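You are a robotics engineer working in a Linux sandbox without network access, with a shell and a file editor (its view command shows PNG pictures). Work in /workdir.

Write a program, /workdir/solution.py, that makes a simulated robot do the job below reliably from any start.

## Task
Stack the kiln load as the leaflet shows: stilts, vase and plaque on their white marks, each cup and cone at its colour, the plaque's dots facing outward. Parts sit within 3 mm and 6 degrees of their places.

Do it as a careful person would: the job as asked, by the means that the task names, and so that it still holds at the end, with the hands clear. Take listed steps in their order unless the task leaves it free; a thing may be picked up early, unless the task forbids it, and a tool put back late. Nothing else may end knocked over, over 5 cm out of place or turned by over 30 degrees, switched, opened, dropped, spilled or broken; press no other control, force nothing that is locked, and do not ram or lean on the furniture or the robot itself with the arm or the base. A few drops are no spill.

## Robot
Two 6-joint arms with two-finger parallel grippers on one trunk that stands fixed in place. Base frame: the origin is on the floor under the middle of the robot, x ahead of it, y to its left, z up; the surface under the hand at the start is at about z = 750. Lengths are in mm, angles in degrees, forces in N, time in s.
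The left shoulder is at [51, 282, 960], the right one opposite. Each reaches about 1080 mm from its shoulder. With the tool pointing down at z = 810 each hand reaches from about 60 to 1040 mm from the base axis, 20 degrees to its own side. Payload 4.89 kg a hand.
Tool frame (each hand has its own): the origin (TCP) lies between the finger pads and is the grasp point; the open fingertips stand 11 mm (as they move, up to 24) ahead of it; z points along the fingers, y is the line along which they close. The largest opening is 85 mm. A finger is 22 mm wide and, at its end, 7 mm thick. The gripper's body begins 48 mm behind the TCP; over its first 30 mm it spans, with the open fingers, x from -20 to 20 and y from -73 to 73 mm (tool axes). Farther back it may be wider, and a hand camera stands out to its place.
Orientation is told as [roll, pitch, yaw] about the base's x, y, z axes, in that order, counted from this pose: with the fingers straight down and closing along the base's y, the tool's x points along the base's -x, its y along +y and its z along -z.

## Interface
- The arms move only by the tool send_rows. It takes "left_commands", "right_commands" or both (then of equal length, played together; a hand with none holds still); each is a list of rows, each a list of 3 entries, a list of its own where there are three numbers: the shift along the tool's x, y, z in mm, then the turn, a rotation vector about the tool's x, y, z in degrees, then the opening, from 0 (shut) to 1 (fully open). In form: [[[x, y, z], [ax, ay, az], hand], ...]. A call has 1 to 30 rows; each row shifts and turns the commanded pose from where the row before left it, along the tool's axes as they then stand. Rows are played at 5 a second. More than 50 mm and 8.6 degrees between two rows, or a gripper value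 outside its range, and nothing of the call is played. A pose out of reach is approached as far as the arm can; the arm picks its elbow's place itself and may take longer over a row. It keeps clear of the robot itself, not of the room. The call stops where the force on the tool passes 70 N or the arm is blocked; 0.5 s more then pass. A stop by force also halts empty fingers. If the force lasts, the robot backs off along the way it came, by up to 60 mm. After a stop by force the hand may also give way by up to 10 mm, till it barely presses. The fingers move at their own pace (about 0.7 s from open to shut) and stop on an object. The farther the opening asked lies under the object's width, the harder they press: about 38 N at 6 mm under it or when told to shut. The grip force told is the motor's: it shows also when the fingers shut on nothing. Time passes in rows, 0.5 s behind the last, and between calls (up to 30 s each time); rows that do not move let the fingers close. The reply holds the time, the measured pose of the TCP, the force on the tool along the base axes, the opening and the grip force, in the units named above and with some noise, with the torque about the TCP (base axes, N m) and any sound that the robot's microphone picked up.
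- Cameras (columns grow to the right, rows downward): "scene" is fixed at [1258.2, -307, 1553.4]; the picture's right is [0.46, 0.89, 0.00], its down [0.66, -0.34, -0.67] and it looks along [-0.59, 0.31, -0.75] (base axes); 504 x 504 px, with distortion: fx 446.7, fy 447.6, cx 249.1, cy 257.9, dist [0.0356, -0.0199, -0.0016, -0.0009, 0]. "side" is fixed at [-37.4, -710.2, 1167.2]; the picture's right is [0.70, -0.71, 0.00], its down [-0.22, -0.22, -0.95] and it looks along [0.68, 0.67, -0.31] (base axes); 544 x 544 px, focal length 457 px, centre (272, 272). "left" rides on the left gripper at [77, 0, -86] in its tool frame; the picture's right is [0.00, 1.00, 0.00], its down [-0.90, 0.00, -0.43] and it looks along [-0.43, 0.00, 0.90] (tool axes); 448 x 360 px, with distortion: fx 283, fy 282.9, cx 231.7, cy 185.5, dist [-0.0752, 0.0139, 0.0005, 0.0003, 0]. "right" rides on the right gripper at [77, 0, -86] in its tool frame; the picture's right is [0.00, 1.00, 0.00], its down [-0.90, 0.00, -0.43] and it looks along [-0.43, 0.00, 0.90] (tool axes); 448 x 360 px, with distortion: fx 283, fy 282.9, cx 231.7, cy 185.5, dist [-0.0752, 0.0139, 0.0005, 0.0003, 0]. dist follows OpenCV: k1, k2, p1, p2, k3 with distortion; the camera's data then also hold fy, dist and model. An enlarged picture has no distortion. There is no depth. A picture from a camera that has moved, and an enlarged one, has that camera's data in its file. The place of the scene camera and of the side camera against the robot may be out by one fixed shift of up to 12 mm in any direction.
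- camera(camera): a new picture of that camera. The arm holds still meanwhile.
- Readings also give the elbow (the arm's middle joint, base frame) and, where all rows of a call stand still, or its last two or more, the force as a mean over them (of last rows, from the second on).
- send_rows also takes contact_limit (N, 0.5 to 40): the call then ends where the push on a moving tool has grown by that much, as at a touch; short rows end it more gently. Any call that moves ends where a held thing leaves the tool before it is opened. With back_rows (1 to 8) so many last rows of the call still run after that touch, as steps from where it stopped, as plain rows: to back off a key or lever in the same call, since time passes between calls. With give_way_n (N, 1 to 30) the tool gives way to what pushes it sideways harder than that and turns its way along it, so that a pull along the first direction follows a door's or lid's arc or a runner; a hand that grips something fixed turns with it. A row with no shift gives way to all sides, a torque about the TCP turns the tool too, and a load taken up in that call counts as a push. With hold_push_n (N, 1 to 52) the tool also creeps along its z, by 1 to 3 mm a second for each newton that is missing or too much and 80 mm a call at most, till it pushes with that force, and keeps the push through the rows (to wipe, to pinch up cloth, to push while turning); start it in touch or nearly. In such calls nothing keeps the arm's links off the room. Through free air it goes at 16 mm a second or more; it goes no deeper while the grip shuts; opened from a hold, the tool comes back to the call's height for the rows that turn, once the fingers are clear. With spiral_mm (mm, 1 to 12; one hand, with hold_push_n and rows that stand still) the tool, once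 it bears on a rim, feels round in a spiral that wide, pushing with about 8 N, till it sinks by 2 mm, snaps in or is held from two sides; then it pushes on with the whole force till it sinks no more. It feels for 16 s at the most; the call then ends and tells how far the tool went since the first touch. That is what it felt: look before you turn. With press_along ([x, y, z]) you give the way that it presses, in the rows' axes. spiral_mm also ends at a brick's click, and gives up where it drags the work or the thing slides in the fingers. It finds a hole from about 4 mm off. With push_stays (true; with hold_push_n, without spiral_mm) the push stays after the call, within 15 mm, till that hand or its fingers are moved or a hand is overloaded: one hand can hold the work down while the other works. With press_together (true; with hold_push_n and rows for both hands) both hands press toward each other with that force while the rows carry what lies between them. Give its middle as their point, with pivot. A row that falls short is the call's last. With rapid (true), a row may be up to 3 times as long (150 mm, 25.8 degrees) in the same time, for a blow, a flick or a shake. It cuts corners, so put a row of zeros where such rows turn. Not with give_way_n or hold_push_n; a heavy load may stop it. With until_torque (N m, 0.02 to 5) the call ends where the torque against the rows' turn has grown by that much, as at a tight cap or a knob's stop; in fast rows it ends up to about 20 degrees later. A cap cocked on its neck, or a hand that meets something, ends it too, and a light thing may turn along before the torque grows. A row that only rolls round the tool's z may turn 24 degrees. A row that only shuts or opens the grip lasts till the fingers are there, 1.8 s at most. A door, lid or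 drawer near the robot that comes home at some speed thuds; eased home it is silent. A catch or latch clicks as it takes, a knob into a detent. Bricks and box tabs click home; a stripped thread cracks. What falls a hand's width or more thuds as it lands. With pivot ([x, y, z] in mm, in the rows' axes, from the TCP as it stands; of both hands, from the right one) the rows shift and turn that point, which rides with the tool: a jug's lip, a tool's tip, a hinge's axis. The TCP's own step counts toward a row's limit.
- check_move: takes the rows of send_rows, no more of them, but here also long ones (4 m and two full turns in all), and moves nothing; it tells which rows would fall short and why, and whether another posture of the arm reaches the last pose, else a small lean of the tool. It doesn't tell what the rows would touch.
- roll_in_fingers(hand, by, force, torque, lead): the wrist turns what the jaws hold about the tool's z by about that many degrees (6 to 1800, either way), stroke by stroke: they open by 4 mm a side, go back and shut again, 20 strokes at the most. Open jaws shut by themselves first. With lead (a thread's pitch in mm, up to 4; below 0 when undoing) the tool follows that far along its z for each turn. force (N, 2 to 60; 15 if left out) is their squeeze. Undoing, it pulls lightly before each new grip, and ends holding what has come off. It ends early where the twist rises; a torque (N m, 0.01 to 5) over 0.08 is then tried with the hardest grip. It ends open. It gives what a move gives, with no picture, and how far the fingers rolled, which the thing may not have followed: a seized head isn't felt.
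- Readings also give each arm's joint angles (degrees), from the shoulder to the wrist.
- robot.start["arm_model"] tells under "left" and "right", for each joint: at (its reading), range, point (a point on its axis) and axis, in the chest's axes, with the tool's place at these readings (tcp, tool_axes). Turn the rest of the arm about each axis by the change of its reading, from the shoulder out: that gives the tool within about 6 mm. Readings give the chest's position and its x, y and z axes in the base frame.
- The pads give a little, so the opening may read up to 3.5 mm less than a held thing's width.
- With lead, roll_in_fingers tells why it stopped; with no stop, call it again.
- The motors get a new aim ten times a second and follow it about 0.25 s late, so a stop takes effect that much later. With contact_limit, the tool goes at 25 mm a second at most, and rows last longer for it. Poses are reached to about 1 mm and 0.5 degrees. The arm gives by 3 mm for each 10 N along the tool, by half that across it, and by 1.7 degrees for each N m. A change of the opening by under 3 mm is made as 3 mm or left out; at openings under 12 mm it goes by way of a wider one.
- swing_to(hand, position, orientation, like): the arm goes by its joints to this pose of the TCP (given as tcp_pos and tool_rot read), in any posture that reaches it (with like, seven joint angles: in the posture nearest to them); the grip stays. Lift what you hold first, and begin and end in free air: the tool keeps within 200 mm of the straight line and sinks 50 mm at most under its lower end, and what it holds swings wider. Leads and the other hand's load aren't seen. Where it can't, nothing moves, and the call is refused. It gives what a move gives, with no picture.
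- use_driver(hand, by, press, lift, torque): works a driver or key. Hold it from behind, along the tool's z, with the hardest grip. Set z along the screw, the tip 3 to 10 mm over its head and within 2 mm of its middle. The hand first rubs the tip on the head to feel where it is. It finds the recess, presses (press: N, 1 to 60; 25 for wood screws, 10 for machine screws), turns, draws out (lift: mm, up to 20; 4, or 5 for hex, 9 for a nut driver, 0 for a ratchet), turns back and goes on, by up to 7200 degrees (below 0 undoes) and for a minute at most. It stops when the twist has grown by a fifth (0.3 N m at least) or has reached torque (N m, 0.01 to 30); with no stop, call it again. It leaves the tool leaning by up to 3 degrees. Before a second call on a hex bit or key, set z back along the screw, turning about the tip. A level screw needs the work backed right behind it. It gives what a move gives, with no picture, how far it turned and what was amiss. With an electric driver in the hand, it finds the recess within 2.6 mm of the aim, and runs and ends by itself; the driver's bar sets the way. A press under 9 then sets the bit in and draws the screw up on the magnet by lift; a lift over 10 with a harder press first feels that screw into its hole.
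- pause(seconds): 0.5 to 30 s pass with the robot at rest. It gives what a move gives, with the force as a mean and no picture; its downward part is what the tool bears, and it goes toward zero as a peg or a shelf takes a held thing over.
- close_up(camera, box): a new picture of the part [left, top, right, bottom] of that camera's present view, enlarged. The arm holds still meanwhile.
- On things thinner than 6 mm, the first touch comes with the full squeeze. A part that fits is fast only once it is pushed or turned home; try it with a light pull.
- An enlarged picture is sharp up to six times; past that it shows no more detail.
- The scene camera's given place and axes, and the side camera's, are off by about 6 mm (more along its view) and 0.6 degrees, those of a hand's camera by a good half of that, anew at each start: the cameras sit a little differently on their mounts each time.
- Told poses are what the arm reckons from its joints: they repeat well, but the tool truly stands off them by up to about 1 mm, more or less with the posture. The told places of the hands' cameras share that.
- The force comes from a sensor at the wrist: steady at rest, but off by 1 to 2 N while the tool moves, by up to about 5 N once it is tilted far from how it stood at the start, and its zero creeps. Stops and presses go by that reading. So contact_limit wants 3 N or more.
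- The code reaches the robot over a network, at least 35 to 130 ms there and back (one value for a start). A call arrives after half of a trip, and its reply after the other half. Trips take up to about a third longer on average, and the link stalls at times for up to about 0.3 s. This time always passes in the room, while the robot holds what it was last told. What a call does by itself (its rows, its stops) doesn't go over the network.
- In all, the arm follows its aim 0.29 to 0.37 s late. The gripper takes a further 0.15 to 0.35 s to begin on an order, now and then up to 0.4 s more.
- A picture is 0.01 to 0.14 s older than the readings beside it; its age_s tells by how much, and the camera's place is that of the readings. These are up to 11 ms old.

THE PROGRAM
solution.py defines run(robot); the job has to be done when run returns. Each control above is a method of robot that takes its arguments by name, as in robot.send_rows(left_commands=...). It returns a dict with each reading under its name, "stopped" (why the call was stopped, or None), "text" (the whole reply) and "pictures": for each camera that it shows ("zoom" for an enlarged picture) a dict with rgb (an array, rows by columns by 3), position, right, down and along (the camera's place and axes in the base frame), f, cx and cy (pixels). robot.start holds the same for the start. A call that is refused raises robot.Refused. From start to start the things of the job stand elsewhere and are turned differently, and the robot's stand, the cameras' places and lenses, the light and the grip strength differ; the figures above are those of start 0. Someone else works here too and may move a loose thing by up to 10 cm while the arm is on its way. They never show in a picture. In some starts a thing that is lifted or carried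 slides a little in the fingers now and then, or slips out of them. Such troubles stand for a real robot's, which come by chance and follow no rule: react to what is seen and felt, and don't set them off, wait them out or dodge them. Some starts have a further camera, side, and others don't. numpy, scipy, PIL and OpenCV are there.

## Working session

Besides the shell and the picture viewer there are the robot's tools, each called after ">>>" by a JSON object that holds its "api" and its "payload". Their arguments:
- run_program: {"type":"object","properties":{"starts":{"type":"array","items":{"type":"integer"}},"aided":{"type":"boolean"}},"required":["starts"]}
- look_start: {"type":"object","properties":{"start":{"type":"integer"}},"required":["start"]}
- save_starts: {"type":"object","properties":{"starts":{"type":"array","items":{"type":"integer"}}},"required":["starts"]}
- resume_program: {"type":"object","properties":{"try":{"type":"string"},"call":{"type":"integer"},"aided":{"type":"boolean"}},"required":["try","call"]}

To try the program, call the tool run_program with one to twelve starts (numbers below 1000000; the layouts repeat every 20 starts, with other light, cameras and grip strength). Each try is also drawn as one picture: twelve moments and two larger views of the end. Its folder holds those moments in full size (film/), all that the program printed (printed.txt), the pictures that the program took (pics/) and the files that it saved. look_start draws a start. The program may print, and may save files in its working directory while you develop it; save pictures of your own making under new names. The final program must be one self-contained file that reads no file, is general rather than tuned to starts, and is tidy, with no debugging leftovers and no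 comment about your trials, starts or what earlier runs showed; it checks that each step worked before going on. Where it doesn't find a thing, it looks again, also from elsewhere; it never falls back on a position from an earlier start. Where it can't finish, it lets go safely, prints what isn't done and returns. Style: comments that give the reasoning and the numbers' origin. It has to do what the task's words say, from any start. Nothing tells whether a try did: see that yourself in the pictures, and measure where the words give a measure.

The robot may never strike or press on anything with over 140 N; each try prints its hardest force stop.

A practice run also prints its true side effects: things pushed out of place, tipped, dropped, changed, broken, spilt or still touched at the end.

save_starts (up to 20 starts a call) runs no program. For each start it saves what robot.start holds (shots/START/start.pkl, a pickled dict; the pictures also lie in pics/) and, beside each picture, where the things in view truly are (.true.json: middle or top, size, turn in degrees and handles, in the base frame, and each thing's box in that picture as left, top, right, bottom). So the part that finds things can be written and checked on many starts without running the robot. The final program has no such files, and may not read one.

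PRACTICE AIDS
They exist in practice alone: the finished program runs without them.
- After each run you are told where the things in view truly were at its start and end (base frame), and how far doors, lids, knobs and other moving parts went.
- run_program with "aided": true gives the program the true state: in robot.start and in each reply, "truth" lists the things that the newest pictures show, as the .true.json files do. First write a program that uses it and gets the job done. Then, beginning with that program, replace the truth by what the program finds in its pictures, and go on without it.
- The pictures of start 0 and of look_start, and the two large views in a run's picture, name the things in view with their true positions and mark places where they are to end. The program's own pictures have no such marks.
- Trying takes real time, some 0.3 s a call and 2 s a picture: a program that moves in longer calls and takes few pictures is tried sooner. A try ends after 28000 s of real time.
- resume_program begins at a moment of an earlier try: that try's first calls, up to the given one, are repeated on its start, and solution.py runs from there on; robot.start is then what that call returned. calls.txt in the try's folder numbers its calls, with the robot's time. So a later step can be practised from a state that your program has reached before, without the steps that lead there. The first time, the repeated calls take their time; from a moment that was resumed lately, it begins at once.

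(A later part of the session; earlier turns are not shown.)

```bash
cd /workdir && cat runs/010_start0/log.txt | tail -80 && wc -l src/*.py
```

```text
[81 156]    measured pink cup q=0.82 moved [-0.7  1.2  0.   0.   0.   0. ]
[84 162]    gripped opening 48.9 force [-0.3  0.1  0.4]
[86 167]    in hand q=0.62 open 48.9 change [ 0.4 -0.6 -0.7 -0.1 -1.   0. ]
[87 167]    base q=0.93 moved [-0.2 -0.4  0.   0.   0.   0. ]
[89 170]       stop: stopped in row 7 (left hand): the force on the tool changed by as much as was asked; the commanded pose now lies on the row's line, as far along as the tool got
[89 170]    down touched True high 0.8 force [-0.5 -0.1  1. ] off [0.3 0.2]
[92 174]    measured pink cup q=0.69 moved [0.2 0.1 0.  0.  0.  0. ]
[92 174] blue cup
[92 174]    plan left cost 1.7 lean 0
[94 177]    measured blue cup q=0.74 moved [-0.6  0.8  0.   0.   0.   0. ]
[97 183]    gripped opening 49.9 force [-0.5  0.2  0.8]
[99 188]    in hand q=0.68 open 49.9 change [ 0.5 -0.6 -0.8 -0.3 -1.   0. ]
[100 188]    base q=0.92 moved [-0.3 -0.3  0.   0.   0.   0.1]
[102 192]       stop: stopped in row 7 (left hand): the force on the tool changed by as much as was asked; the commanded pose now lies on the row's line, as far along as the tool got
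[102 192]    down touched True high 0.3 force [-0.2  0.4  1. ] off [ 0.6 -0.4]
[105 195]    measured blue cup q=0.70 moved [ 1.1 -0.3  0.   0.   0.   0. ]
[105 195] tall prop
[105 195]    plan left cost 0.3 lean 0
[107 198]    measured tall prop q=0.89 moved [ 2.  -0.7  0.   0.   0.   0. ]
[110 205]    gripped opening 28.1 force [-0.3  0.   0.4]
[112 210]    in hand q=0.79 open 28.1 change [ 0.1 -0.8 -0.1  0.2  0.2  0.1]
[113 210]    base q=0.91 moved [-0.1 -0.4  0.   0.   0.  -0. ]
[115 214]       stop: stopped in row 12 (left hand): the force on the tool changed by as much as was asked; the commanded pose now lies on the row's line, as far along as the tool got
[115 214]    down touched True high 0.4 force [-0.1  0.4  0.6] off [0.  0.5]
[118 217]    measured tall prop q=0.86 moved [ 0.  -0.4  0.   0.   0.   0. ]
[118 217] tall prop
[118 217]    plan left cost 0.1 lean 0
[120 221]    measured tall prop q=0.85 moved [0.5 1.  0.  0.  0.  0. ]
[123 228]    gripped opening 28.1 force [-0.6 -0.2  0.2]
[125 232]    in hand q=0.81 open 28.1 change [-0.1 -0.2 -0.4 -0.4  0.2  0. ]
[126 232]    base q=0.91 moved [-0.1 -0.4  0.   0.   0.  -0. ]
[128 236]       stop: stopped in row 12 (left hand): the force on the tool changed by as much as was asked; the commanded pose now lies on the row's line, as far along as the tool got
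[128 236]    down touched True high 0.4 force [-1.2  0.2  1. ] off [ 0.3 -0.5]
[131 239]    measured tall prop q=0.86 moved [0.9 0.3 0.  0.  0.  0. ]
[131 239] tall prop
[131 239]    plan left cost 0.7 lean 0
[133 243]    measured tall prop q=0.86 moved [0. 1. 0. 0. 0. 0.]
[136 250]    gripped opening 27.6 force [-1.   0.4  0.7]
[138 255]    in hand q=0.81 open 27.6 change [-0.1 -0.7  0.  -0.7  0.2  0. ]
[139 255]    base q=0.90 moved [-0.   0.1  0.   0.   0.   0.1]
[141 259]       stop: stopped in row 12 (left hand): the force on the tool changed by as much as was asked; the commanded pose now lies on the row's line, as far along as the tool got
[141 259]    down touched True high 0.6 force [-0.1  0.   1.4] off [ 0.6 -0.2]
[144 262]    measured tall prop q=0.86 moved [ 0.6 -0.1  0.   0.   0.   0. ]
[144 262] shelf
[144 262]    plan left cost 0.4 lean 0
[146 266]    measured shelf q=0.93 moved [-0.8  0.2  0.   0.   0.   0.1]
[151 274] TROUBLE the fingers closed to 26 mm at the shelf
[176 308] found green cone 0.90 at [ 595. -415.  750.] lean 0
[176 308] found vase 0.86 at [ 484. -254.  750.] lean 0
[176 308] found yellow cone 0.83 at [ 538. -330.  750.] lean 0
[176 308] found short prop 0.83 at [ 516. -183.  750.] lean 0
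[176 308] found short prop 0.80 at [479. -23. 750.] lean 0
[176 308] found short prop 0.79 at [839.  11. 750.] lean 0
[176 308] found pink cone 0.72 at [ 680. -273.  754.] lean 0
[176 308] found plaque 0.71 at [ 649. -164.  750.] lean 0
[176 308] shelf
[176 308]    plan left cost 0.4 lean 0
[179 326]    measured shelf q=0.96 moved [-0.6  0.2  0.   0.   0.   0. ]
[184 334] TROUBLE the fingers closed to 26 mm at the shelf
[209 368] found green cone 0.91 at [ 595. -416.  750.] lean 0
[209 368] found vase 0.85 at [ 484. -254.  750.] lean 0
[209 368] found short prop 0.83 at [ 516. -183.  750.] lean 0
[209 368] found yellow cone 0.82 at [ 538. -330.  750.] lean 0
[209 368] found short prop 0.80 at [480. -23. 750.] lean 0
[209 368] found short prop 0.79 at [839.  11. 750.] lean 0
[209 368] found plaque 0.72 at [ 649. -164.  750.] lean 0
[209 368] found pink cone 0.71 at [ 680. -273.  754.] lean 0
[209 368] shelf
[209 368]    plan left cost 0.4 lean 0
[212 385]    measured shelf q=0.91 moved [-0.9  0.3  0.   0.   0.   0.1]
[217 394] TROUBLE the fingers closed to 26 mm at the shelf
[242 427] found green cone 0.90 at [ 595. -416.  750.] lean 0
[242 427] found vase 0.86 at [ 484. -254.  750.] lean 0
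[242 427] found yellow cone 0.83 at [ 538. -330.  750.] lean 0
[242 427] found short prop 0.83 at [ 516. -183.  750.] lean 0
[242 427] found short prop 0.82 at [479. -23. 750.] lean 0
[242 427] found short prop 0.81 at [839.  11. 750.] lean 0
[242 427] found plaque 0.73 at [ 649. -164.  750.] lean 0
[242 427] found pink cone 0.73 at [ 680. -273.  754.] lean 0
[243 440] cpu 53.375270244
  133 src/10_geometry.py
   95 src/20_parts.py
  187 src/30_views.py
  195 src/40_search.py
  141 src/50_arm.py
  101 src/60_plan.py
  354 src/70_job.py
 1206 total
```

```bash
cd /workdir && cat src/10_geometry.py src/20_parts.py src/30_views.py
```

```text
import collections
import functools
import itertools

import cv2
import numpy as np
from scipy.optimize import least_squares
from scipy.spatial import ConvexHull
from scipy.spatial.transform import Rotation

TABLE = 750.0  # height of the table top, from the robot's description


class Trouble(Exception):
    """A step did not work; the message says what was seen or felt."""


# ---------------------------------------------------------------------------------------
# Poses are 4 x 4 matrices; lengths are in mm and angles in degrees throughout.
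# ---------------------------------------------------------------------------------------

def pose(rotation, position=(0, 0, 0)):
    out = np.eye(4)
    out[:3, :3], out[:3, 3] = rotation, position
    return out


def shift(x=0.0, y=0.0, z=0.0):
    return pose(np.eye(3), (x, y, z))


def turn(axis, degrees):
    return pose(Rotation.from_euler(axis, degrees, degrees=True).as_matrix())


def twist(six):
    """The pose given by a shift and a rotation vector."""
    return pose(Rotation.from_rotvec(six[3:], degrees=True).as_matrix(), six[:3])


def untwist(matrix):
    return np.r_[matrix[:3, 3], Rotation.from_matrix(matrix[:3, :3]).as_rotvec(degrees=True)]


def inverse(matrix):
    return pose(matrix[:3, :3].T, -matrix[:3, :3].T @ matrix[:3, 3])


def moved(matrix, points):
    return np.asarray(points) @ matrix[:3, :3].T + matrix[:3, 3]


def wrap(angle, period=360.0):
    return (angle + period / 2) % period - period / 2


def heading(vector):
    return np.degrees(np.arctan2(vector[1], vector[0]))


def lean(matrix):
    """The angle between a pose's z axis and the vertical, 0 when upright."""
    return np.degrees(np.arccos(np.clip(matrix[2, 2], -1, 1)))


def level(matrix):
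    """The same place and heading, standing exactly upright."""
    return shift(*matrix[:3, 3]) @ turn("z", heading(matrix[:3, 0]))


def circle(radius, z, x=0.0, y=0.0, corners=36, first=0.0):
    angles = np.radians(first + np.arange(corners) * 360 / corners)
    return np.c_[x + radius * np.cos(angles), y + radius * np.sin(angles), np.full(corners, z)]


def triangle(side, z, x=0.0, y=0.0):
    """An equilateral triangle about its centroid, with a corner along +y."""
    return circle(side / np.sqrt(3), z, x, y, corners=3, first=90)


def rectangle(length, width, z, y=0.0):
    return np.array([[a * length / 2, y + b * width / 2, z]
                     for a, b in ((1, 1), (-1, 1), (-1, -1), (1, -1))])


def box(xs, ys, zs):
    return np.array(list(itertools.product(xs, ys, zs)), float)


def lathe(profile, x=0.0, y=0.0):
    return np.vstack([circle(radius, z, x, y) for radius, z in profile])


def dotted(loop, spacing):
    """Evenly spaced points along a closed polygon, and the direction at each."""
    steps = np.roll(loop, -1, axis=0) - loop
    lengths = np.linalg.norm(steps, axis=1)
    ends = np.cumsum(lengths)
    count = max(3, int(ends[-1] / spacing))
    along = (np.arange(count) + 0.5) * ends[-1] / count
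    edge = np.searchsorted(ends, along)
    directions = steps[edge] / lengths[edge, None]
    return loop[edge] + directions * (along - ends[edge] + lengths[edge])[:, None], directions


class Shape:
    """A body as a union of convex pieces, with the lines that show on its surface."""

    def __init__(self, pieces, lines=()):
        self.pieces, self.lines = list(pieces), list(lines)
        self.planes = [np.unique(ConvexHull(p).equations.round(4), axis=0) for p in self.pieces]
        self.points = np.vstack(self.pieces)
        low, high = self.points.min(axis=0), self.points.max(axis=0)
        self.height = high[2]
        self.middle = (low + high) / 2
        self.radius = np.linalg.norm(self.points - self.middle, axis=1).max()

    def hides(self, eye, points, margin):
        """Which points the body, grown by the margin, hides from the eye (body frame)."""
        hidden = np.zeros(len(points), bool)
        rays = points - eye
        share = np.clip(rays @ (self.middle - eye) / (rays ** 2).sum(axis=1), 0, 1)
        miss = np.linalg.norm(eye + share[:, None] * rays - self.middle, axis=1)
        near = miss < self.radius + 3 * abs(margin)
        for planes in self.planes if near.any() else ():
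            outside = planes[:, :3] @ eye + planes[:, 3] - margin
            rate = rays[near] @ planes[:, :3].T
            crossing = -outside / np.where(rate == 0, 1e-9, rate)
            enters = np.where(rate < 0, crossing, 0).max(axis=1)
            leaves = np.where(rate >= 0, crossing, 1).min(axis=1)
            hidden[near] |= np.maximum(enters, 0) < np.minimum(leaves, 1)
        return hidden


# ---------------------------------------------------------------------------------------
# The kit. Sizes were measured in enlarged pictures. A part's origin is the middle of its
# foot; seen from the kiln's front, x points to the right and y to the back.
# ---------------------------------------------------------------------------------------

POSTS = ((0.0, 52.0), (-80.0, -50.0), (80.0, -50.0))  # pegs, props and the plates' holes
RINGS = ((-43.0, 0.0), (43.0, 0.0))                   # the cups' marks on the slab
VASE_MARK = (-68.0, 32.0)                             # the shelf's two white marks
PLAQUE_MARK = (0.0, -46.0)
FINGER_HOLES = ((-27.0, 5.0), (27.0, 5.0))            # a plate is lifted by the web between
SOCKETS = ((-30.0, -2.0), (0.0, -2.0), (30.0, -2.0))  # in the plaque, corners to the back
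SLAB_TOP, PLATE_TOP, SOCKET_FLOOR, RACK_FLOOR = 19.5, 8.4, 6.0, 4.0
TALL, SHORT, SPIGOT = 84.0, 69.0, 17.0                # the props' shoulders, and what is above
STAND = 22.0                                          # the plates wait on stands this high


def plate(marks=()):
    holes = ([circle(6.55, PLATE_TOP, *at) for at in POSTS]
             + [circle(15.2, PLATE_TOP, *at) for at in FINGER_HOLES])
    return Shape([box((-99.9, 99.9), (-69.9, 69.9), (0, PLATE_TOP))],
                 [rectangle(199.8, 139.8, PLATE_TOP), *holes, *marks])


def prop(shoulder):
    top = shoulder + SPIGOT
    return Shape([lathe([(13.4, 0), (14, 0.6), (14, shoulder)]),
                  lathe([(6, shoulder), (6, top - 2), (4, top)])],
                 [circle(14, shoulder), circle(4, top)])


def cone():
    foot, waist, tip = triangle(16.1, 0), triangle(16.1, 30), triangle(5.3, 54)
    ridges = [np.array([a[k], b[k]]) for a, b in ((foot, waist), (waist, tip)) for k in range(3)]
    return Shape([np.vstack([foot, waist, tip])], [tip, *ridges])


SLAB = Shape([box((-99.9, 99.9), (-69.9, 69.9), (0, SLAB_TOP - 0.5))]
             + [lathe([(5.8, SLAB_TOP), (5.8, 24.5), (4, 26.5)], *at) for at in POSTS],
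             [circle(r, SLAB_TOP + 0.4, *at) for at in RINGS for r in (27.2, 32)]
             + [rectangle(199.8, 139.8, SLAB_TOP - 0.5)] + [circle(4, 26.5, *at) for at in POSTS])
SHELF = plate([circle(22.2, PLATE_TOP + 0.5, *VASE_MARK), circle(27, PLATE_TOP + 0.5, *VASE_MARK),
               rectangle(94, 34, PLATE_TOP + 0.5, PLAQUE_MARK[1])])
COVER = plate()
RACK = Shape([box((-65, 65), (-19, 19), (0, 12))],
             [rectangle(130, 38, 12)] + [circle(10.3, 12, x) for x in (-44, 0, 44)])
STILT = Shape([lathe([(23.3, 0), (24, 1), (24, 11.2), (21, 14.2)])]
              + [lathe([(3, 14.2), (1.1, 18)], *at) for at in circle(13.5, 0, corners=3)[:, :2]],
              [circle(21, 14.2), circle(24, 11.2)])
CUP = Shape([lathe([(22.8, 0), (24.7, 3.5), (26, 23), (24.5, 45.8), (22.6, 47)])],
            [circle(20.8, 46.9), circle(24.5, 45.8)])
VASE = Shape([lathe([(17, 0), (19.9, 3.4), (20.7, 20), (20.6, 23.4), (18.5, 29), (11, 43)]),
              lathe([(10.5, 44), (14, 51.5), (12.5, 53)])], [circle(12.5, 53)])
PLAQUE = Shape([box((-45, 45), (-15, 15), (0, 16))],
               [rectangle(90, 30, 16)] + [triangle(22.8, 16, *at) for at in SOCKETS])
TALL_PROP, SHORT_PROP, CONE = prop(TALL), prop(SHORT), cone()

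# The ways a shape can lie once it has fallen, as its pose on a level surface.
FALLEN = {
    TALL_PROP: [shift(z=14) @ turn("x", 90)],
    SHORT_PROP: [shift(z=14) @ turn("x", 90)],
    CUP: [shift(z=25) @ turn("x", 90)],
    VASE: [shift(z=20) @ turn("x", 90)],
    CONE: [shift(z=16 / np.sqrt(12)) @ turn("x", 90)],
    PLAQUE: [shift(z=15) @ turn("x", 90), shift(z=15) @ turn("x", -90)],
    STILT: [],
}
ROUND = (TALL_PROP, SHORT_PROP, CUP, VASE)


def tip_reach(opening):
    """How far the fingertips stand ahead of the TCP: they swing on links of 57 mm."""
    return 24.2 - 57 + np.sqrt(57 ** 2 - (opening / 2 - 6) ** 2)


@functools.cache
def fingers(opening):
    """Both fingers in the tool frame, as the other hand's camera shows them from two sides."""
    pad, tip = opening / 2, tip_reach(opening)
    pieces = []
    for side in (1, -1):
        for sections in (((11, pad, pad + 7, tip), (11, pad, pad + 13, tip - 12),
                          (11, pad, pad + 13, tip - 40)),
                         ((14, pad, pad + 32, tip - 41), (14, 30, 61 + pad / 5, -90)),
                         ((20, pad, pad + 14, tip - 38), (20, 5, 20, -80))):
            pieces.append(np.vstack([box((-half, half), (side * inner, side * outer), [z])
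                                     for half, inner, outer, z in sections]))
    return Shape(pieces)


HAND_BODY = Shape([box((-20, 20), (-38, 38), (-47, -95)),       # palm
                   lathe([(39, -95), (39, -240)]),              # body and force sensor
                   box((38, 98), (-22, 22), (-81, -114)),       # camera
                   box((-55, -28), (-19, 19), (-81, -120))])    # connector


# ---------------------------------------------------------------------------------------
# Pictures, and measuring a body in them by its edges
# ---------------------------------------------------------------------------------------

class View:
    """An undistorted picture from a hand's camera, with the hand that shows in it."""

    def __init__(self, picture, camera, tool, opening):
        self.rgb = picture["rgb"].astype(np.float32)
        self.size = np.array(self.rgb.shape[1::-1])
        self.f, self.centre = picture["f"], np.array([picture["cx"], picture["cy"]])
        self.told, self.camera, self.tool = camera_pose(picture), camera, tool
        self.hand = fingers(round(opening))
        red, green, blue = cv2.split(cv2.GaussianBlur(self.rgb, (0, 0), 0.8))
        # Colour differences count double: shadows change the brightness but not the hue.
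        self.channels = cv2.merge([(red + green + blue) / 3, 2 * (red - green), 2 * (green - blue)])

    @property
    def pose(self):
        return self.told @ self.camera.mount

    def project(self, points, camera=None):
        local = moved(inverse(self.pose if camera is None else camera), points)
        return self.centre + self.f * local[..., :2] / np.maximum(local[..., 2:], 1)

    def scale(self, point):
        """Pixels to the millimetre at a point."""
        return self.f / max(moved(inverse(self.pose), point)[2], 1)

    def shows(self, points, bodies=()):
        """Which points lie in the picture, clear of the hand and of these (shape, pose)."""
        pixels = self.project(points)
        seen = ((pixels > 3) & (pixels < self.size - 4)).all(axis=1)
        for shape, at, margin in [(self.hand, self.tool, 1.5), *((s, a, -0.3) for s, a in bodies)]:
            back = inverse(at)
            seen[seen] = ~shape.hides(moved(back, self.pose[:3, 3]), moved(back, points[seen]),
                                      margin)
        return seen

    def outline(self, shape, at):
        """Each piece's silhouette, as a loop of points in the body's frame."""
        return [piece[cv2.convexHull(self.project(moved(at, piece)).astype(np.float32),
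                                     returnPoints=False)[:, 0]] for piece in shape.pieces]


def camera_pose(picture):
    axes = np.column_stack([picture["right"], picture["down"], picture["along"]])
    return pose(Rotation.from_matrix(axes).as_matrix(), picture["position"])


def sample(image, pixels):
    pixels = np.float32(pixels)
    return cv2.remap(image, pixels[..., 0], pixels[..., 1], cv2.INTER_LINEAR,
                     borderMode=cv2.BORDER_REPLICATE)


class Edges:
    """What a view shows across the lines where a body at some pose would have its edges."""

    def __init__(self, view, shape, at, others, reach):
        self.view = view
        self.scale = view.scale(moved(at, shape.middle))
        loops = view.outline(shape, at) + shape.lines
        points, directions = (np.vstack(a) for a in
                              zip(*(dotted(loop, max(1.0, 6 / self.scale)) for loop in loops)))
        seen = view.shows(moved(at, points), [(shape, at), *others])
        self.points = points[seen]
        self.pixels = view.project(moved(at, self.points))
        along = view.project(moved(at, self.points + 0.1 * directions[seen])) - self.pixels
        along /= np.linalg.norm(along, axis=1, keepdims=True) + 1e-9
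        self.normals = along[:, ::-1] * (1, -1)
        self.half = int(reach * self.scale) + 4
        self.strength = np.zeros((len(self.points), 2 * self.half + 1), np.float32)
        if len(self.points):
            across = np.arange(-self.half - 1, self.half + 2)[:, None] * self.normals[:, None]
            # Averaging along the edge takes out the camera's grain.
            profile = np.mean([sample(view.channels, (self.pixels + k * along)[:, None] + across)
                               for k in (-3, -1.5, 0, 1.5, 3)], axis=0)
            self.strength = np.linalg.norm(profile[:, 2:] - profile[:, :-2], axis=2) / 2
        # An edge stands out from the slope around it, which a shadow's soft rim doesn't.
        # Grain leaves about 1 grey level a pixel, so from 2.5 on it counts as half sure.
        floor = cv2.morphologyEx(self.strength, cv2.MORPH_OPEN, np.ones((1, 11), np.uint8)) \
            if len(self.points) else 0
        sharp = (self.strength - floor) ** 2
        self.sureness = sharp / (sharp + 2.5 ** 2)

    def offsets(self, at, camera=None):
        """How far, in pixels across each line, the edges move when the body stands at `at`."""
        pixels = self.view.project(moved(at, self.points), camera)
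        return ((pixels - self.pixels) * self.normals).sum(axis=1)

    def nearest(self, spread):
        """The best edge near each line: its offset in pixels, and how sure it is."""
        left, mid, right = self.strength[:, :-2], self.strength[:, 1:-1], self.strength[:, 2:]
        steps = np.arange(1 - self.half, self.half)
        weight = (self.sureness[:, 1:-1] * ((mid >= left) & (mid > right))
                  * np.exp(-0.5 * (steps / spread) ** 2))
        best = np.arange(len(mid)), (weight * mid ** 0.3).argmax(axis=1)
        bend = np.minimum(left[best] - 2 * mid[best] + right[best], -1e-6)
        return steps[best[1]] + np.clip((left[best] - right[best]) / (2 * bend), -1, 1), weight[best]


def fit(views, shape, guess, play, others=(), frame=None):
    """Measure a body: its pose, and the share of its edges that the views confirm.

    `play` tells how far the guess may be out along and about the axes of `frame` (the
    body's own if left out). All poses in that range are tried before the best is polished.
    """
    frame = guess @ shift(*shape.middle) if frame is None else frame
    play = np.array(play, float)
    free = np.flatnonzero(play)

    def placed(values):
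        six = np.zeros(6)
        six[free] = values
        return frame @ twist(six) @ inverse(frame) @ guess

    swing = shape.radius + np.linalg.norm(moved(guess, shape.middle) - frame[:3, 3])
    reach = np.linalg.norm(play[:3]) + swing * np.radians(np.linalg.norm(play[3:]))
    edges = [Edges(view, shape, guess, others, reach) for view in views]
    edges = [e for e in edges if len(e.points) > 10]
    if not edges:
        return guess, 0.0
    rates = [np.array([e.offsets(placed(0.1 * unit)) * 10 for unit in np.eye(len(free))])
             for e in edges]
    # The grid is as fine as 2 pixels where 6000 trials allow it.
    counts = play[free] * np.sqrt((np.hstack(rates) ** 2).mean(axis=1))
    coarse = 1.0
    while np.prod(2 * (counts / coarse / 2).round() + 1) > 6000:
        coarse *= 1.15
    grid = np.array(list(itertools.product(*(
        np.arange(-n, n + 1) * p / max(n, 1)
        for p, n in zip(play[free], (counts / coarse / 2).round())))))
    votes = 0
    for e, rate in zip(edges, rates):
        soft = cv2.GaussianBlur(e.sureness, (0, 1), 0.8 * coarse)
        index = np.clip((grid @ rate).round().astype(int) + e.half, 0, 2 * e.half)
        votes = votes + soft[np.arange(len(soft)), index].sum(axis=1)
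    values = grid[np.argmax(votes)]

    for spread in (3.0 * coarse, 2.5, 1.5):
        edges = [Edges(e.view, shape, placed(values), others, 2.5 * spread / e.scale) for e in edges]
        found = [e.nearest(spread) for e in edges]

        def misfit(trial):
            return np.concatenate([(e.offsets(placed(trial)) - offset) * np.sqrt(weight)
                                   for e, (offset, weight) in zip(edges, found)]
                                  + [0.5 * trial / play[free]])

        values = least_squares(misfit, values, loss="cauchy", f_scale=spread / 3, max_nfev=15).x
    confirmed = np.concatenate([weight * (abs(e.offsets(placed(values)) - offset) < 1.5)
                                for e, (offset, weight) in zip(edges, found)])
    return placed(values), confirmed.mean() if len(confirmed) else 0.0


def calibrate(camera, views, slab, others):
    """Find how a camera really sits on its hand from views of the slab; return the slab.

    The told mount is out by about 4 mm and 0.4 degrees. Views from several sides and
    heights agree on one place for the slab only with the true mount.
    """
    poses = [fit([view], SLAB, slab, (9, 9, 4, 0, 0, 3), others)[0] for view in views]
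    spread = np.r_[[4.0] * 3, [0.4] * 3, 20, 20, 2, 10]
    values = np.r_[untwist(camera.mount), np.zeros(4)]

    def placed(trial):
        return slab @ shift(*trial[6:9]) @ turn("z", trial[9])

    for window in (3.0, 2.0, 1.5):
        edges = [Edges(view, SLAB, at, others, 3) for view, at in zip(views, poses)]
        found = [e.nearest(window) for e in edges]

        def misfit(trial):
            # Edges count in tenths: those of one view share that view's error of pose.
            return np.concatenate(
                [(e.offsets(placed(trial), e.view.told @ twist(trial[:6])) - offset)
                 * np.sqrt(weight) for e, (offset, weight) in zip(edges, found)]
                + [2 * trial / spread])

        values = least_squares(misfit, values, loss="soft_l1", x_scale=spread).x
        camera.mount = twist(values[:6])
        poses = [fit([view], SLAB, placed(values), (1, 1, 1, 0, 0, 0.5), others)[0]
                 for view in views]
    scatter = max(np.linalg.norm((at - placed(values))[:2, 3]) for at in poses)
    return placed(values), scatter
```

```bash
cd /workdir && cat src/40_search.py src/50_arm.py
```

```text
# ---------------------------------------------------------------------------------------
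# Finding things anywhere on the table
# ---------------------------------------------------------------------------------------

CELL = 2.0                                    # of the maps; a wide view resolves 1.6 mm
MAP_X = np.arange(200.0, 1120.0, CELL)        # all of the table that the hands can reach
MAP_Y = np.arange(-700.0, 760.0, CELL)


def log_chroma(rgb):
    red, green, blue = cv2.split(np.log(cv2.GaussianBlur(rgb, (0, 0), 0.8) + 4))
    return red - green, green - blue


def commonest_chroma(views):
    """The wood's colour as one camera renders it: the commonest colour in wide views."""
    a, b = (np.concatenate(c).ravel() for c in zip(*(log_chroma(view.rgb) for view in views)))
    counts, a_bins, b_bins = np.histogram2d(a, b, 100, ((-0.3, 0.7), (-0.2, 0.8)),
                                            weights=np.concatenate([v.rgb for v in views])[..., 1].ravel())
    i, j = np.unravel_index(cv2.GaussianBlur(counts, (0, 0), 2).argmax(), counts.shape)
    near = (abs(a - a_bins[i]) < 0.05) & (abs(b - b_bins[j]) < 0.08)
    return np.median(a[near]), np.median(b[near])


def tints(view):
    """Each pixel's colour against the wood's, which cancels the light and the camera's cast.

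    The first value runs from blue through grey and wood to yellow, the second from green to red.
    """
    a, b = (c - wood for c, wood in zip(log_chroma(view.rgb), view.camera.wood))
    return cv2.merge([0.47 * a + 0.88 * b, 0.88 * a - 0.47 * b])


# What the parts' colours read as; cream and grey lie between (-0.1, 0) and (-0.28, 0).
TINTS = {"terracotta": (0.27, 0.3), "pink": (-0.06, 0.25), "green": (0, -0.26),
         "yellow": (0.5, -0.23), "blue": (-0.48, -0.08)}


def read_colours(view, marks, colours):
    """Which of the marks, each given by points on it, has which of the colours."""
    seen = [np.median(sample(tints(view), view.project(mark)[None])[0], axis=0) for mark in marks]
    return min(itertools.permutations(colours),
               key=lambda order: np.sum((np.array([TINTS[c] for c in order]) - seen) ** 2))


def colour_maps(view):
    """How much each pixel looks like each colour, from 0 to 1; borders lie between the TINTS."""
    warm, rosy = cv2.split(tints(view))

    def ramp(value, none, full):
        return np.clip((value - none) / (full - none), 0, 1).astype(np.float32)

    neutral = ramp(abs(rosy), 0.1, 0.05)
    return {"terracotta": ramp(rosy, 0.1, 0.2) * ramp(warm - 0.4 * rosy, -0.06, 0.02),
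            "pink": ramp(rosy, 0.05, 0.14) * ramp(warm - 0.4 * rosy, 0.02, -0.06),
            "green": ramp(rosy, -0.07, -0.16) * ramp(warm + rosy, 0.1, 0) * ramp(warm, -0.3, -0.2),
            "yellow": ramp(rosy, -0.05, -0.13) * ramp(warm + rosy, -0.02, 0.08),
            "blue": ramp(warm + rosy, -0.33, -0.45) * ramp(warm - rosy, -0.15, -0.25),
            "pale": ramp(warm, -0.03, -0.11) * ramp(warm, -0.42, -0.34) * neutral,
            "wood": ramp(warm, -0.13, -0.09) * neutral}


def hand_mask(view):
    """1 where the picture shows the room, 0 where it shows the fingers."""
    mask = np.ones(view.size[::-1], np.float32)
    for loop in view.outline(view.hand, view.tool):
        cv2.fillConvexPoly(mask, np.int32(view.project(moved(view.tool, loop))), 0)
    return cv2.erode(mask, np.ones((9, 9), np.uint8))


def from_above(view, image, z):
    """An image of a view, laid out on the map as if all that it shows lay at height z."""
    corners = np.float32([[0, 0], [1, 0], [1, 1], [0, 1]]) * 50
    foot = view.pose[:2, 3] + 100 * view.pose[:2, 2]
    cells = (foot + corners - (MAP_X[0], MAP_Y[0])) / CELL
    pixels = view.project(np.c_[foot + corners, np.full(4, z)])
    to_pixels = cv2.getPerspectiveTransform(np.float32(cells), np.float32(pixels))
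    return cv2.warpPerspective(image, to_pixels, (len(MAP_X), len(MAP_Y)),
                               flags=cv2.INTER_LINEAR | cv2.WARP_INVERSE_MAP)


def find_flat(views, shape, z, taken=()):
    """The pose at which a flat thing's lines, with its foot at z, best match the views.

    Edges are kept as directions with the angle doubled, so that light and dark don't matter.
    """
    field, cover = 0, 0
    for view in views:
        flat = from_above(view, view.channels, z + shape.lines[0][0, 2])
        seen = cv2.erode(from_above(view, hand_mask(view), z + shape.lines[0][0, 2]),
                         np.ones((5, 5), np.uint8))
        gx, gy = (cv2.Sobel(flat, -1, *order) / 8 for order in ((1, 0), (0, 1)))
        doubled = np.dstack([(gx * gx - gy * gy).sum(axis=2), (2 * gx * gy).sum(axis=2)])
        field = field + doubled * (seen / ((gx * gx + gy * gy).sum(axis=2) + 4.0 ** 2))[..., None]
        cover = cover + seen
    field = cv2.GaussianBlur(field / np.maximum(cover, 1)[..., None], (0, 0), 1.2)
    points, directions = (np.vstack(a) for a in zip(*(dotted(l, CELL) for l in shape.lines)))
    half = int(shape.radius / CELL) + 2
    field = cv2.copyMakeBorder(field, *[half] * 4, cv2.BORDER_CONSTANT)
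    free = np.ones(cover.shape, np.float32)
    for at in taken:
        cv2.circle(free, np.int32((at[:2, 3] - (MAP_X[0], MAP_Y[0])) / CELL), int(70 / CELL), 0, -1)
    best = (0.0, None)
    for yaw in range(0, 360, 4):
        cells = (moved(turn("z", yaw), points)[:, :2] / CELL).round().astype(int) + half
        angle = 2 * np.radians(heading(directions.T) + yaw + 90)
        stencil = np.zeros((2 * half + 1, 2 * half + 1, 2), np.float32)
        stencil[cells[:, 1], cells[:, 0]] = np.c_[np.cos(angle), np.sin(angle)] / len(points)
        _, score, _, (i, j) = cv2.minMaxLoc(cv2.matchTemplate(field, stencil, cv2.TM_CCORR) * free)
        if score > best[0]:
            best = score, shift(MAP_X[i], MAP_Y[j], z) @ turn("z", yaw)
    return best[::-1]


def room_limits(views, slab):
    """Where the bare wood ends: at the leaflets ahead (x) and at the wall on the left (y)."""
    seen = sum(from_above(view, hand_mask(view), TABLE) for view in views)
    wood = sum(from_above(view, colour_maps(view)["wood"] * hand_mask(view), TABLE)
               for view in views) / np.maximum(seen, 0.5)
    x, y = slab[:2, 3]
    ahead = wood[abs(MAP_Y - y) < 350].mean(axis=0)
    left = wood[:, abs(MAP_X - x + 100) < 200].mean(axis=1)
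    return (np.r_[MAP_X[(MAP_X > x) & (ahead < 0.35)], MAP_X[-1]][0],
            np.r_[MAP_Y[(MAP_Y > y) & (left < 0.35)], MAP_Y[-1]][0])


class Survey:
    """Wide views in which to look for parts by their colour and outline."""

    def __init__(self, views):
        self.views = views
        self.colours = [colour_maps(view) for view in views]
        self.clear = [hand_mask(view) for view in views]
        for clear in self.clear:
            clear[[0, -1]] = clear[:, [0, -1]] = 0

    def explain(self, points):
        """Take no more notice of the colours within the outline of these points."""
        for view, colours in zip(self.views, self.colours):
            outline = np.int32(cv2.convexHull(np.float32(view.project(points))))
            for paint in colours.values():
                cv2.fillConvexPoly(paint, outline, 0)

    def likeness(self, colour, shape, at, offsets):
        """For each offset of a pose: the colour just inside the silhouette less that outside."""
        total, count = 0, 0
        middle = moved(at, shape.middle)
        for view, colours, clear in zip(self.views, self.colours, self.clear):
            if abs(view.project(middle) / view.size - 0.5).max() > 0.5:
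                continue
            shifts = view.project(middle + offsets) - view.project(middle)
            scale = view.scale(middle)
            outline = cv2.convexHull(np.float32(view.project(moved(at, shape.points))))[:, 0]
            rim, along = dotted(outline, 4 * scale)
            outward = along[:, ::-1] * (1, -1) * scale
            inside, outside = (shifts[:, None] + rim + mm * outward for mm in (-2.5, 3.5))
            valid = sample(clear, outside) * sample(clear, inside)
            contrast = sample(colours[colour], inside) - sample(colours[colour], outside)
            total, count = total + (valid * contrast).mean(axis=1), count + valid.mean(axis=1)
        # A thing that shows only in part earns only that part of its score.
        return np.zeros(len(offsets)) + total / np.maximum(count, 0.9)

    def spots(self, colour, z):
        """Places at a height where all views that see them show this colour, the best first."""
        seen = sum(from_above(view, clear, z) for view, clear in zip(self.views, self.clear))
        share = sum(from_above(view, colours[colour] * clear, z)
                    for view, colours, clear in zip(self.views, self.colours, self.clear))
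        share = cv2.GaussianBlur(share / np.maximum(seen, 0.5), (0, 0), 3)
        # Walls and leaflets are pale too, but run on for longer than a part does.
        share -= np.max([cv2.morphologyEx(share, cv2.MORPH_OPEN, np.ones(size, np.uint8))
                         for size in ((55, 1), (1, 55))], axis=0)
        peaks = (share > 0.12) & (share >= cv2.dilate(share, np.ones((13, 13), np.uint8)))
        cells = sorted(zip(*np.nonzero(peaks)), key=lambda cell: -share[cell])
        return [np.array([MAP_X[i], MAP_Y[j]]) for j, i in cells]

    def match(self, colour, shape, rest, spot, ground, others):
        """The best (score, pose) of a shape near a spot, resting in one way on the ground."""
        steps = np.arange(-24, 25, 3.0)
        offsets = np.array(list(itertools.product(steps, steps, [0])))
        span = 360 if lean(rest) % 180 > 1 else {PLAQUE: 180, CONE: 120}.get(shape, 1)
        trials = []
        for yaw in range(0, span, 15):
            at = turn("z", yaw) @ rest
            at = shift(*(spot - moved(at, shape.middle)[:2]), ground) @ at
            scores = self.likeness(colour, shape, at, offsets)
            trials.append((scores.max(), shift(*offsets[scores.argmax()]) @ at))
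        likeness, at = max(trials, key=lambda trial: trial[0])
        if likeness < 0.2:
            return 0.0, at
        middle = moved(at, shape.middle)
        views = sorted(self.views, key=lambda v: abs(v.project(middle) / v.size - 0.5).max())[:4]
        at, quality = fit(views, shape, at, (4, 4, 0, 0, 0, 15 if span > 1 else 0), others,
                          shift(*middle))
        return (likeness + quality) / 2, at

# ---------------------------------------------------------------------------------------
# An arm with its hand and camera
# ---------------------------------------------------------------------------------------

OPEN = 85.0
DOWN = np.diag([-1.0, 1.0, -1.0, 1.0])  # the tool's axes with the fingers straight down


def hand_pose(position, yaw=0.0, pitch=0.0):
    """A tool pose; a pitch below 0 points the fingers away from the camera's side."""
    return shift(*position) @ turn("z", yaw) @ turn("y", pitch) @ DOWN


class Slipped(Trouble):
    """The robot reports that the held thing has left the fingers."""


class Arm:
    def __init__(self, robot, side):
        self.robot, self.side = robot, side
        self.sign = 1 if side == "left" else -1
        self.base = np.add(robot.start["chest position"], robot.start["arm_model"][side]["point"][0])
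        self.read(robot.start)
        self.aim, self.grip = self.tool, OPEN  # what was last asked for
        self.lens = robot.start["pictures"][side]
        self.told_mount = inverse(self.tool) @ camera_pose(self.lens)
        self.mount = np.eye(4)                 # the camera's true place against the told one
        self.wood = None                       # the table's colour in this camera

    def read(self, reply):
        angles = Rotation.from_euler("xyz", reply[f"{self.side}_tool_rot"], degrees=True)
        self.tool = pose(angles.as_matrix(), reply[f"{self.side}_tcp_pos"]) @ DOWN
        self.opening = reply[f"{self.side}_opening"]
        self.force = np.array(reply[f"{self.side}_ft_force"])

    def posture(self, tool):
        """For a tool pose: the arm's bearing, the stretch of its two long links, the roll
        of its last joint and the places of the wrist's three joints.

        From the arm model: the wrist lies 242 mm behind the TCP, 134 mm inward of the arm's
        plane and 100 mm on from the forearm's end.
        """
        wrist = tool[:3, 3] - 242 * tool[:3, 2] - self.base
        bearing = np.radians(heading(wrist)) + self.sign * np.arcsin(
            134 / max(np.hypot(*wrist[:2]), 134))
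        across = np.array([-np.sin(bearing), np.cos(bearing), 0])
        out = np.cross(tool[:3, 2], across)
        out /= np.linalg.norm(out) + 1e-9
        end = wrist - 100 * out + 134 * self.sign * across
        roll = heading(out @ tool[:3, :2] * -1)
        joints = self.base + np.array([wrist, wrist - 100 * out, end])
        return np.degrees(bearing), np.linalg.norm(end), roll, joints

    def reaches(self, tool):
        """The links are 817 mm long together and fold to 150; the roll ends at 175 degrees."""
        _, stretch, roll, _ = self.posture(tool)
        return 170 < stretch < 805 and abs(roll) < 168

    def within_reach(self, tool):
        """The pose drawn in toward the shoulder until the arm's links span it."""
        inward = (self.base - tool[:3, 3])[:2]
        while self.posture(tool)[1] > 810:
            tool = shift(*5 * inward / np.linalg.norm(inward)) @ tool
        return tool

    def route(self, start, end, step):
        """Poses from start to end, eased, and turning the way that the last joint can."""
        def parts(tool):
            attitude = Rotation.from_matrix((tool @ DOWN)[:3, :3])
            bearing = self.posture(tool)[0]
            yaw = bearing + wrap(2 * heading(attitude.as_quat()[[3, 2]]) - bearing)
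            tilt = Rotation.from_euler("z", -yaw, degrees=True) * attitude
            return np.r_[tool[:3, 3], tilt.as_rotvec(degrees=True), yaw]

        first, change = parts(start), parts(end) - parts(start)
        # A row may take 50 mm and 8.6 degrees.
        rows = max(np.linalg.norm(change[:3]) / step, np.linalg.norm(change[3:]) / 8.2)
        speeds = np.ones(max(1, int(np.ceil(rows))))
        if rows > 0.3 and step > 10:
            speeds = np.r_[0.3, 0.7, np.ones(max(0, int(np.ceil(rows)) - 2)), 0.7, 0.3]
        values = first + np.outer(np.cumsum(speeds) / speeds.sum(), change)
        return [shift(*v[:3]) @ turn("z", v[6]) @ twist(np.r_[0, 0, 0, v[3:6]]) @ DOWN
                for v in values]

    def play(self, poses, **options):
        """Send the tool through these poses; return why it stopped early, or None."""
        for first in range(0, len(poses), 30):
            rows = []
            for target in poses[first:first + 30]:
                step = untwist(inverse(self.aim) @ target).tolist()
                rows.append([step[:3], step[3:], self.grip / OPEN])
                self.aim = target
            reply = self.robot.send_rows(**{f"{self.side}_commands": rows}, **options)
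            self.read(reply)
            if reply["stopped"]:
                self.aim = self.tool
                return reply["stopped"]
        return None

    def move(self, *targets, step=48.0):
        """Go through free air by straight legs."""
        poses = [self.aim]
        for target in targets:
            if not np.allclose(poses[-1], target, atol=1e-3):
                poses += self.route(poses[-1], target, step)
        stopped = self.play(poses[1:] + poses[-1:])
        if stopped:
            raise Trouble(f"the {self.side} arm was stopped: {stopped}")
        # Rows are relative, so the reckoned aim drifts; the readings scatter by 0.3 mm.
        self.aim = self.aim @ twist(untwist(inverse(self.aim) @ self.tool) / 2)

    def feel(self, target, step, force):
        """Go slowly toward a pose; say whether something was touched on the way."""
        return bool(self.play(self.route(self.aim, target, step), contact_limit=force))

        self.grip = float(np.clip(opening, 0, OPEN))
        self.play([self.aim])

    def facing(self, point, height, yaw=0.0, pitch=0.0):
        """The tool pose at a height that has a point in the middle of the picture."""
        camera = hand_pose((0, 0, height), yaw, pitch) @ self.told_mount
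        hit = camera[:3, 3] + camera[:3, 2] * (point[2] - camera[2, 3]) / camera[2, 2]
        return hand_pose((*(point - hit)[:2], height), yaw, pitch)

    def look(self, points=None):
        """A view of all that the camera sees, or an enlarged one of these points."""
        size = np.array(self.lens["rgb"].shape[1::-1])
        low, span = np.zeros(2), size
        if points is not None:
            local = moved(inverse(self.tool @ self.told_mount @ self.mount), points)
            pixels = np.clip(self.lens["f"] * local[:, :2] / local[:, 2:]
                             + (self.lens["cx"], self.lens["cy"]), 0, size)
            # Pictures are sharp up to six times.
            span = size * np.clip((np.ptp(pixels, axis=0) / size).max(), 1 / 6, 1)
            low = np.clip((pixels.min(axis=0) + pixels.max(axis=0) - span) / 2, 0, size - span)
        reply = self.robot.close_up(camera=self.side, box=np.r_[low, low + span].astype(int).tolist())
        picture = reply["pictures"]["zoom"]
        self.tool = camera_pose(picture) @ inverse(self.told_mount)
        return View(picture, self, self.tool, self.opening)
```

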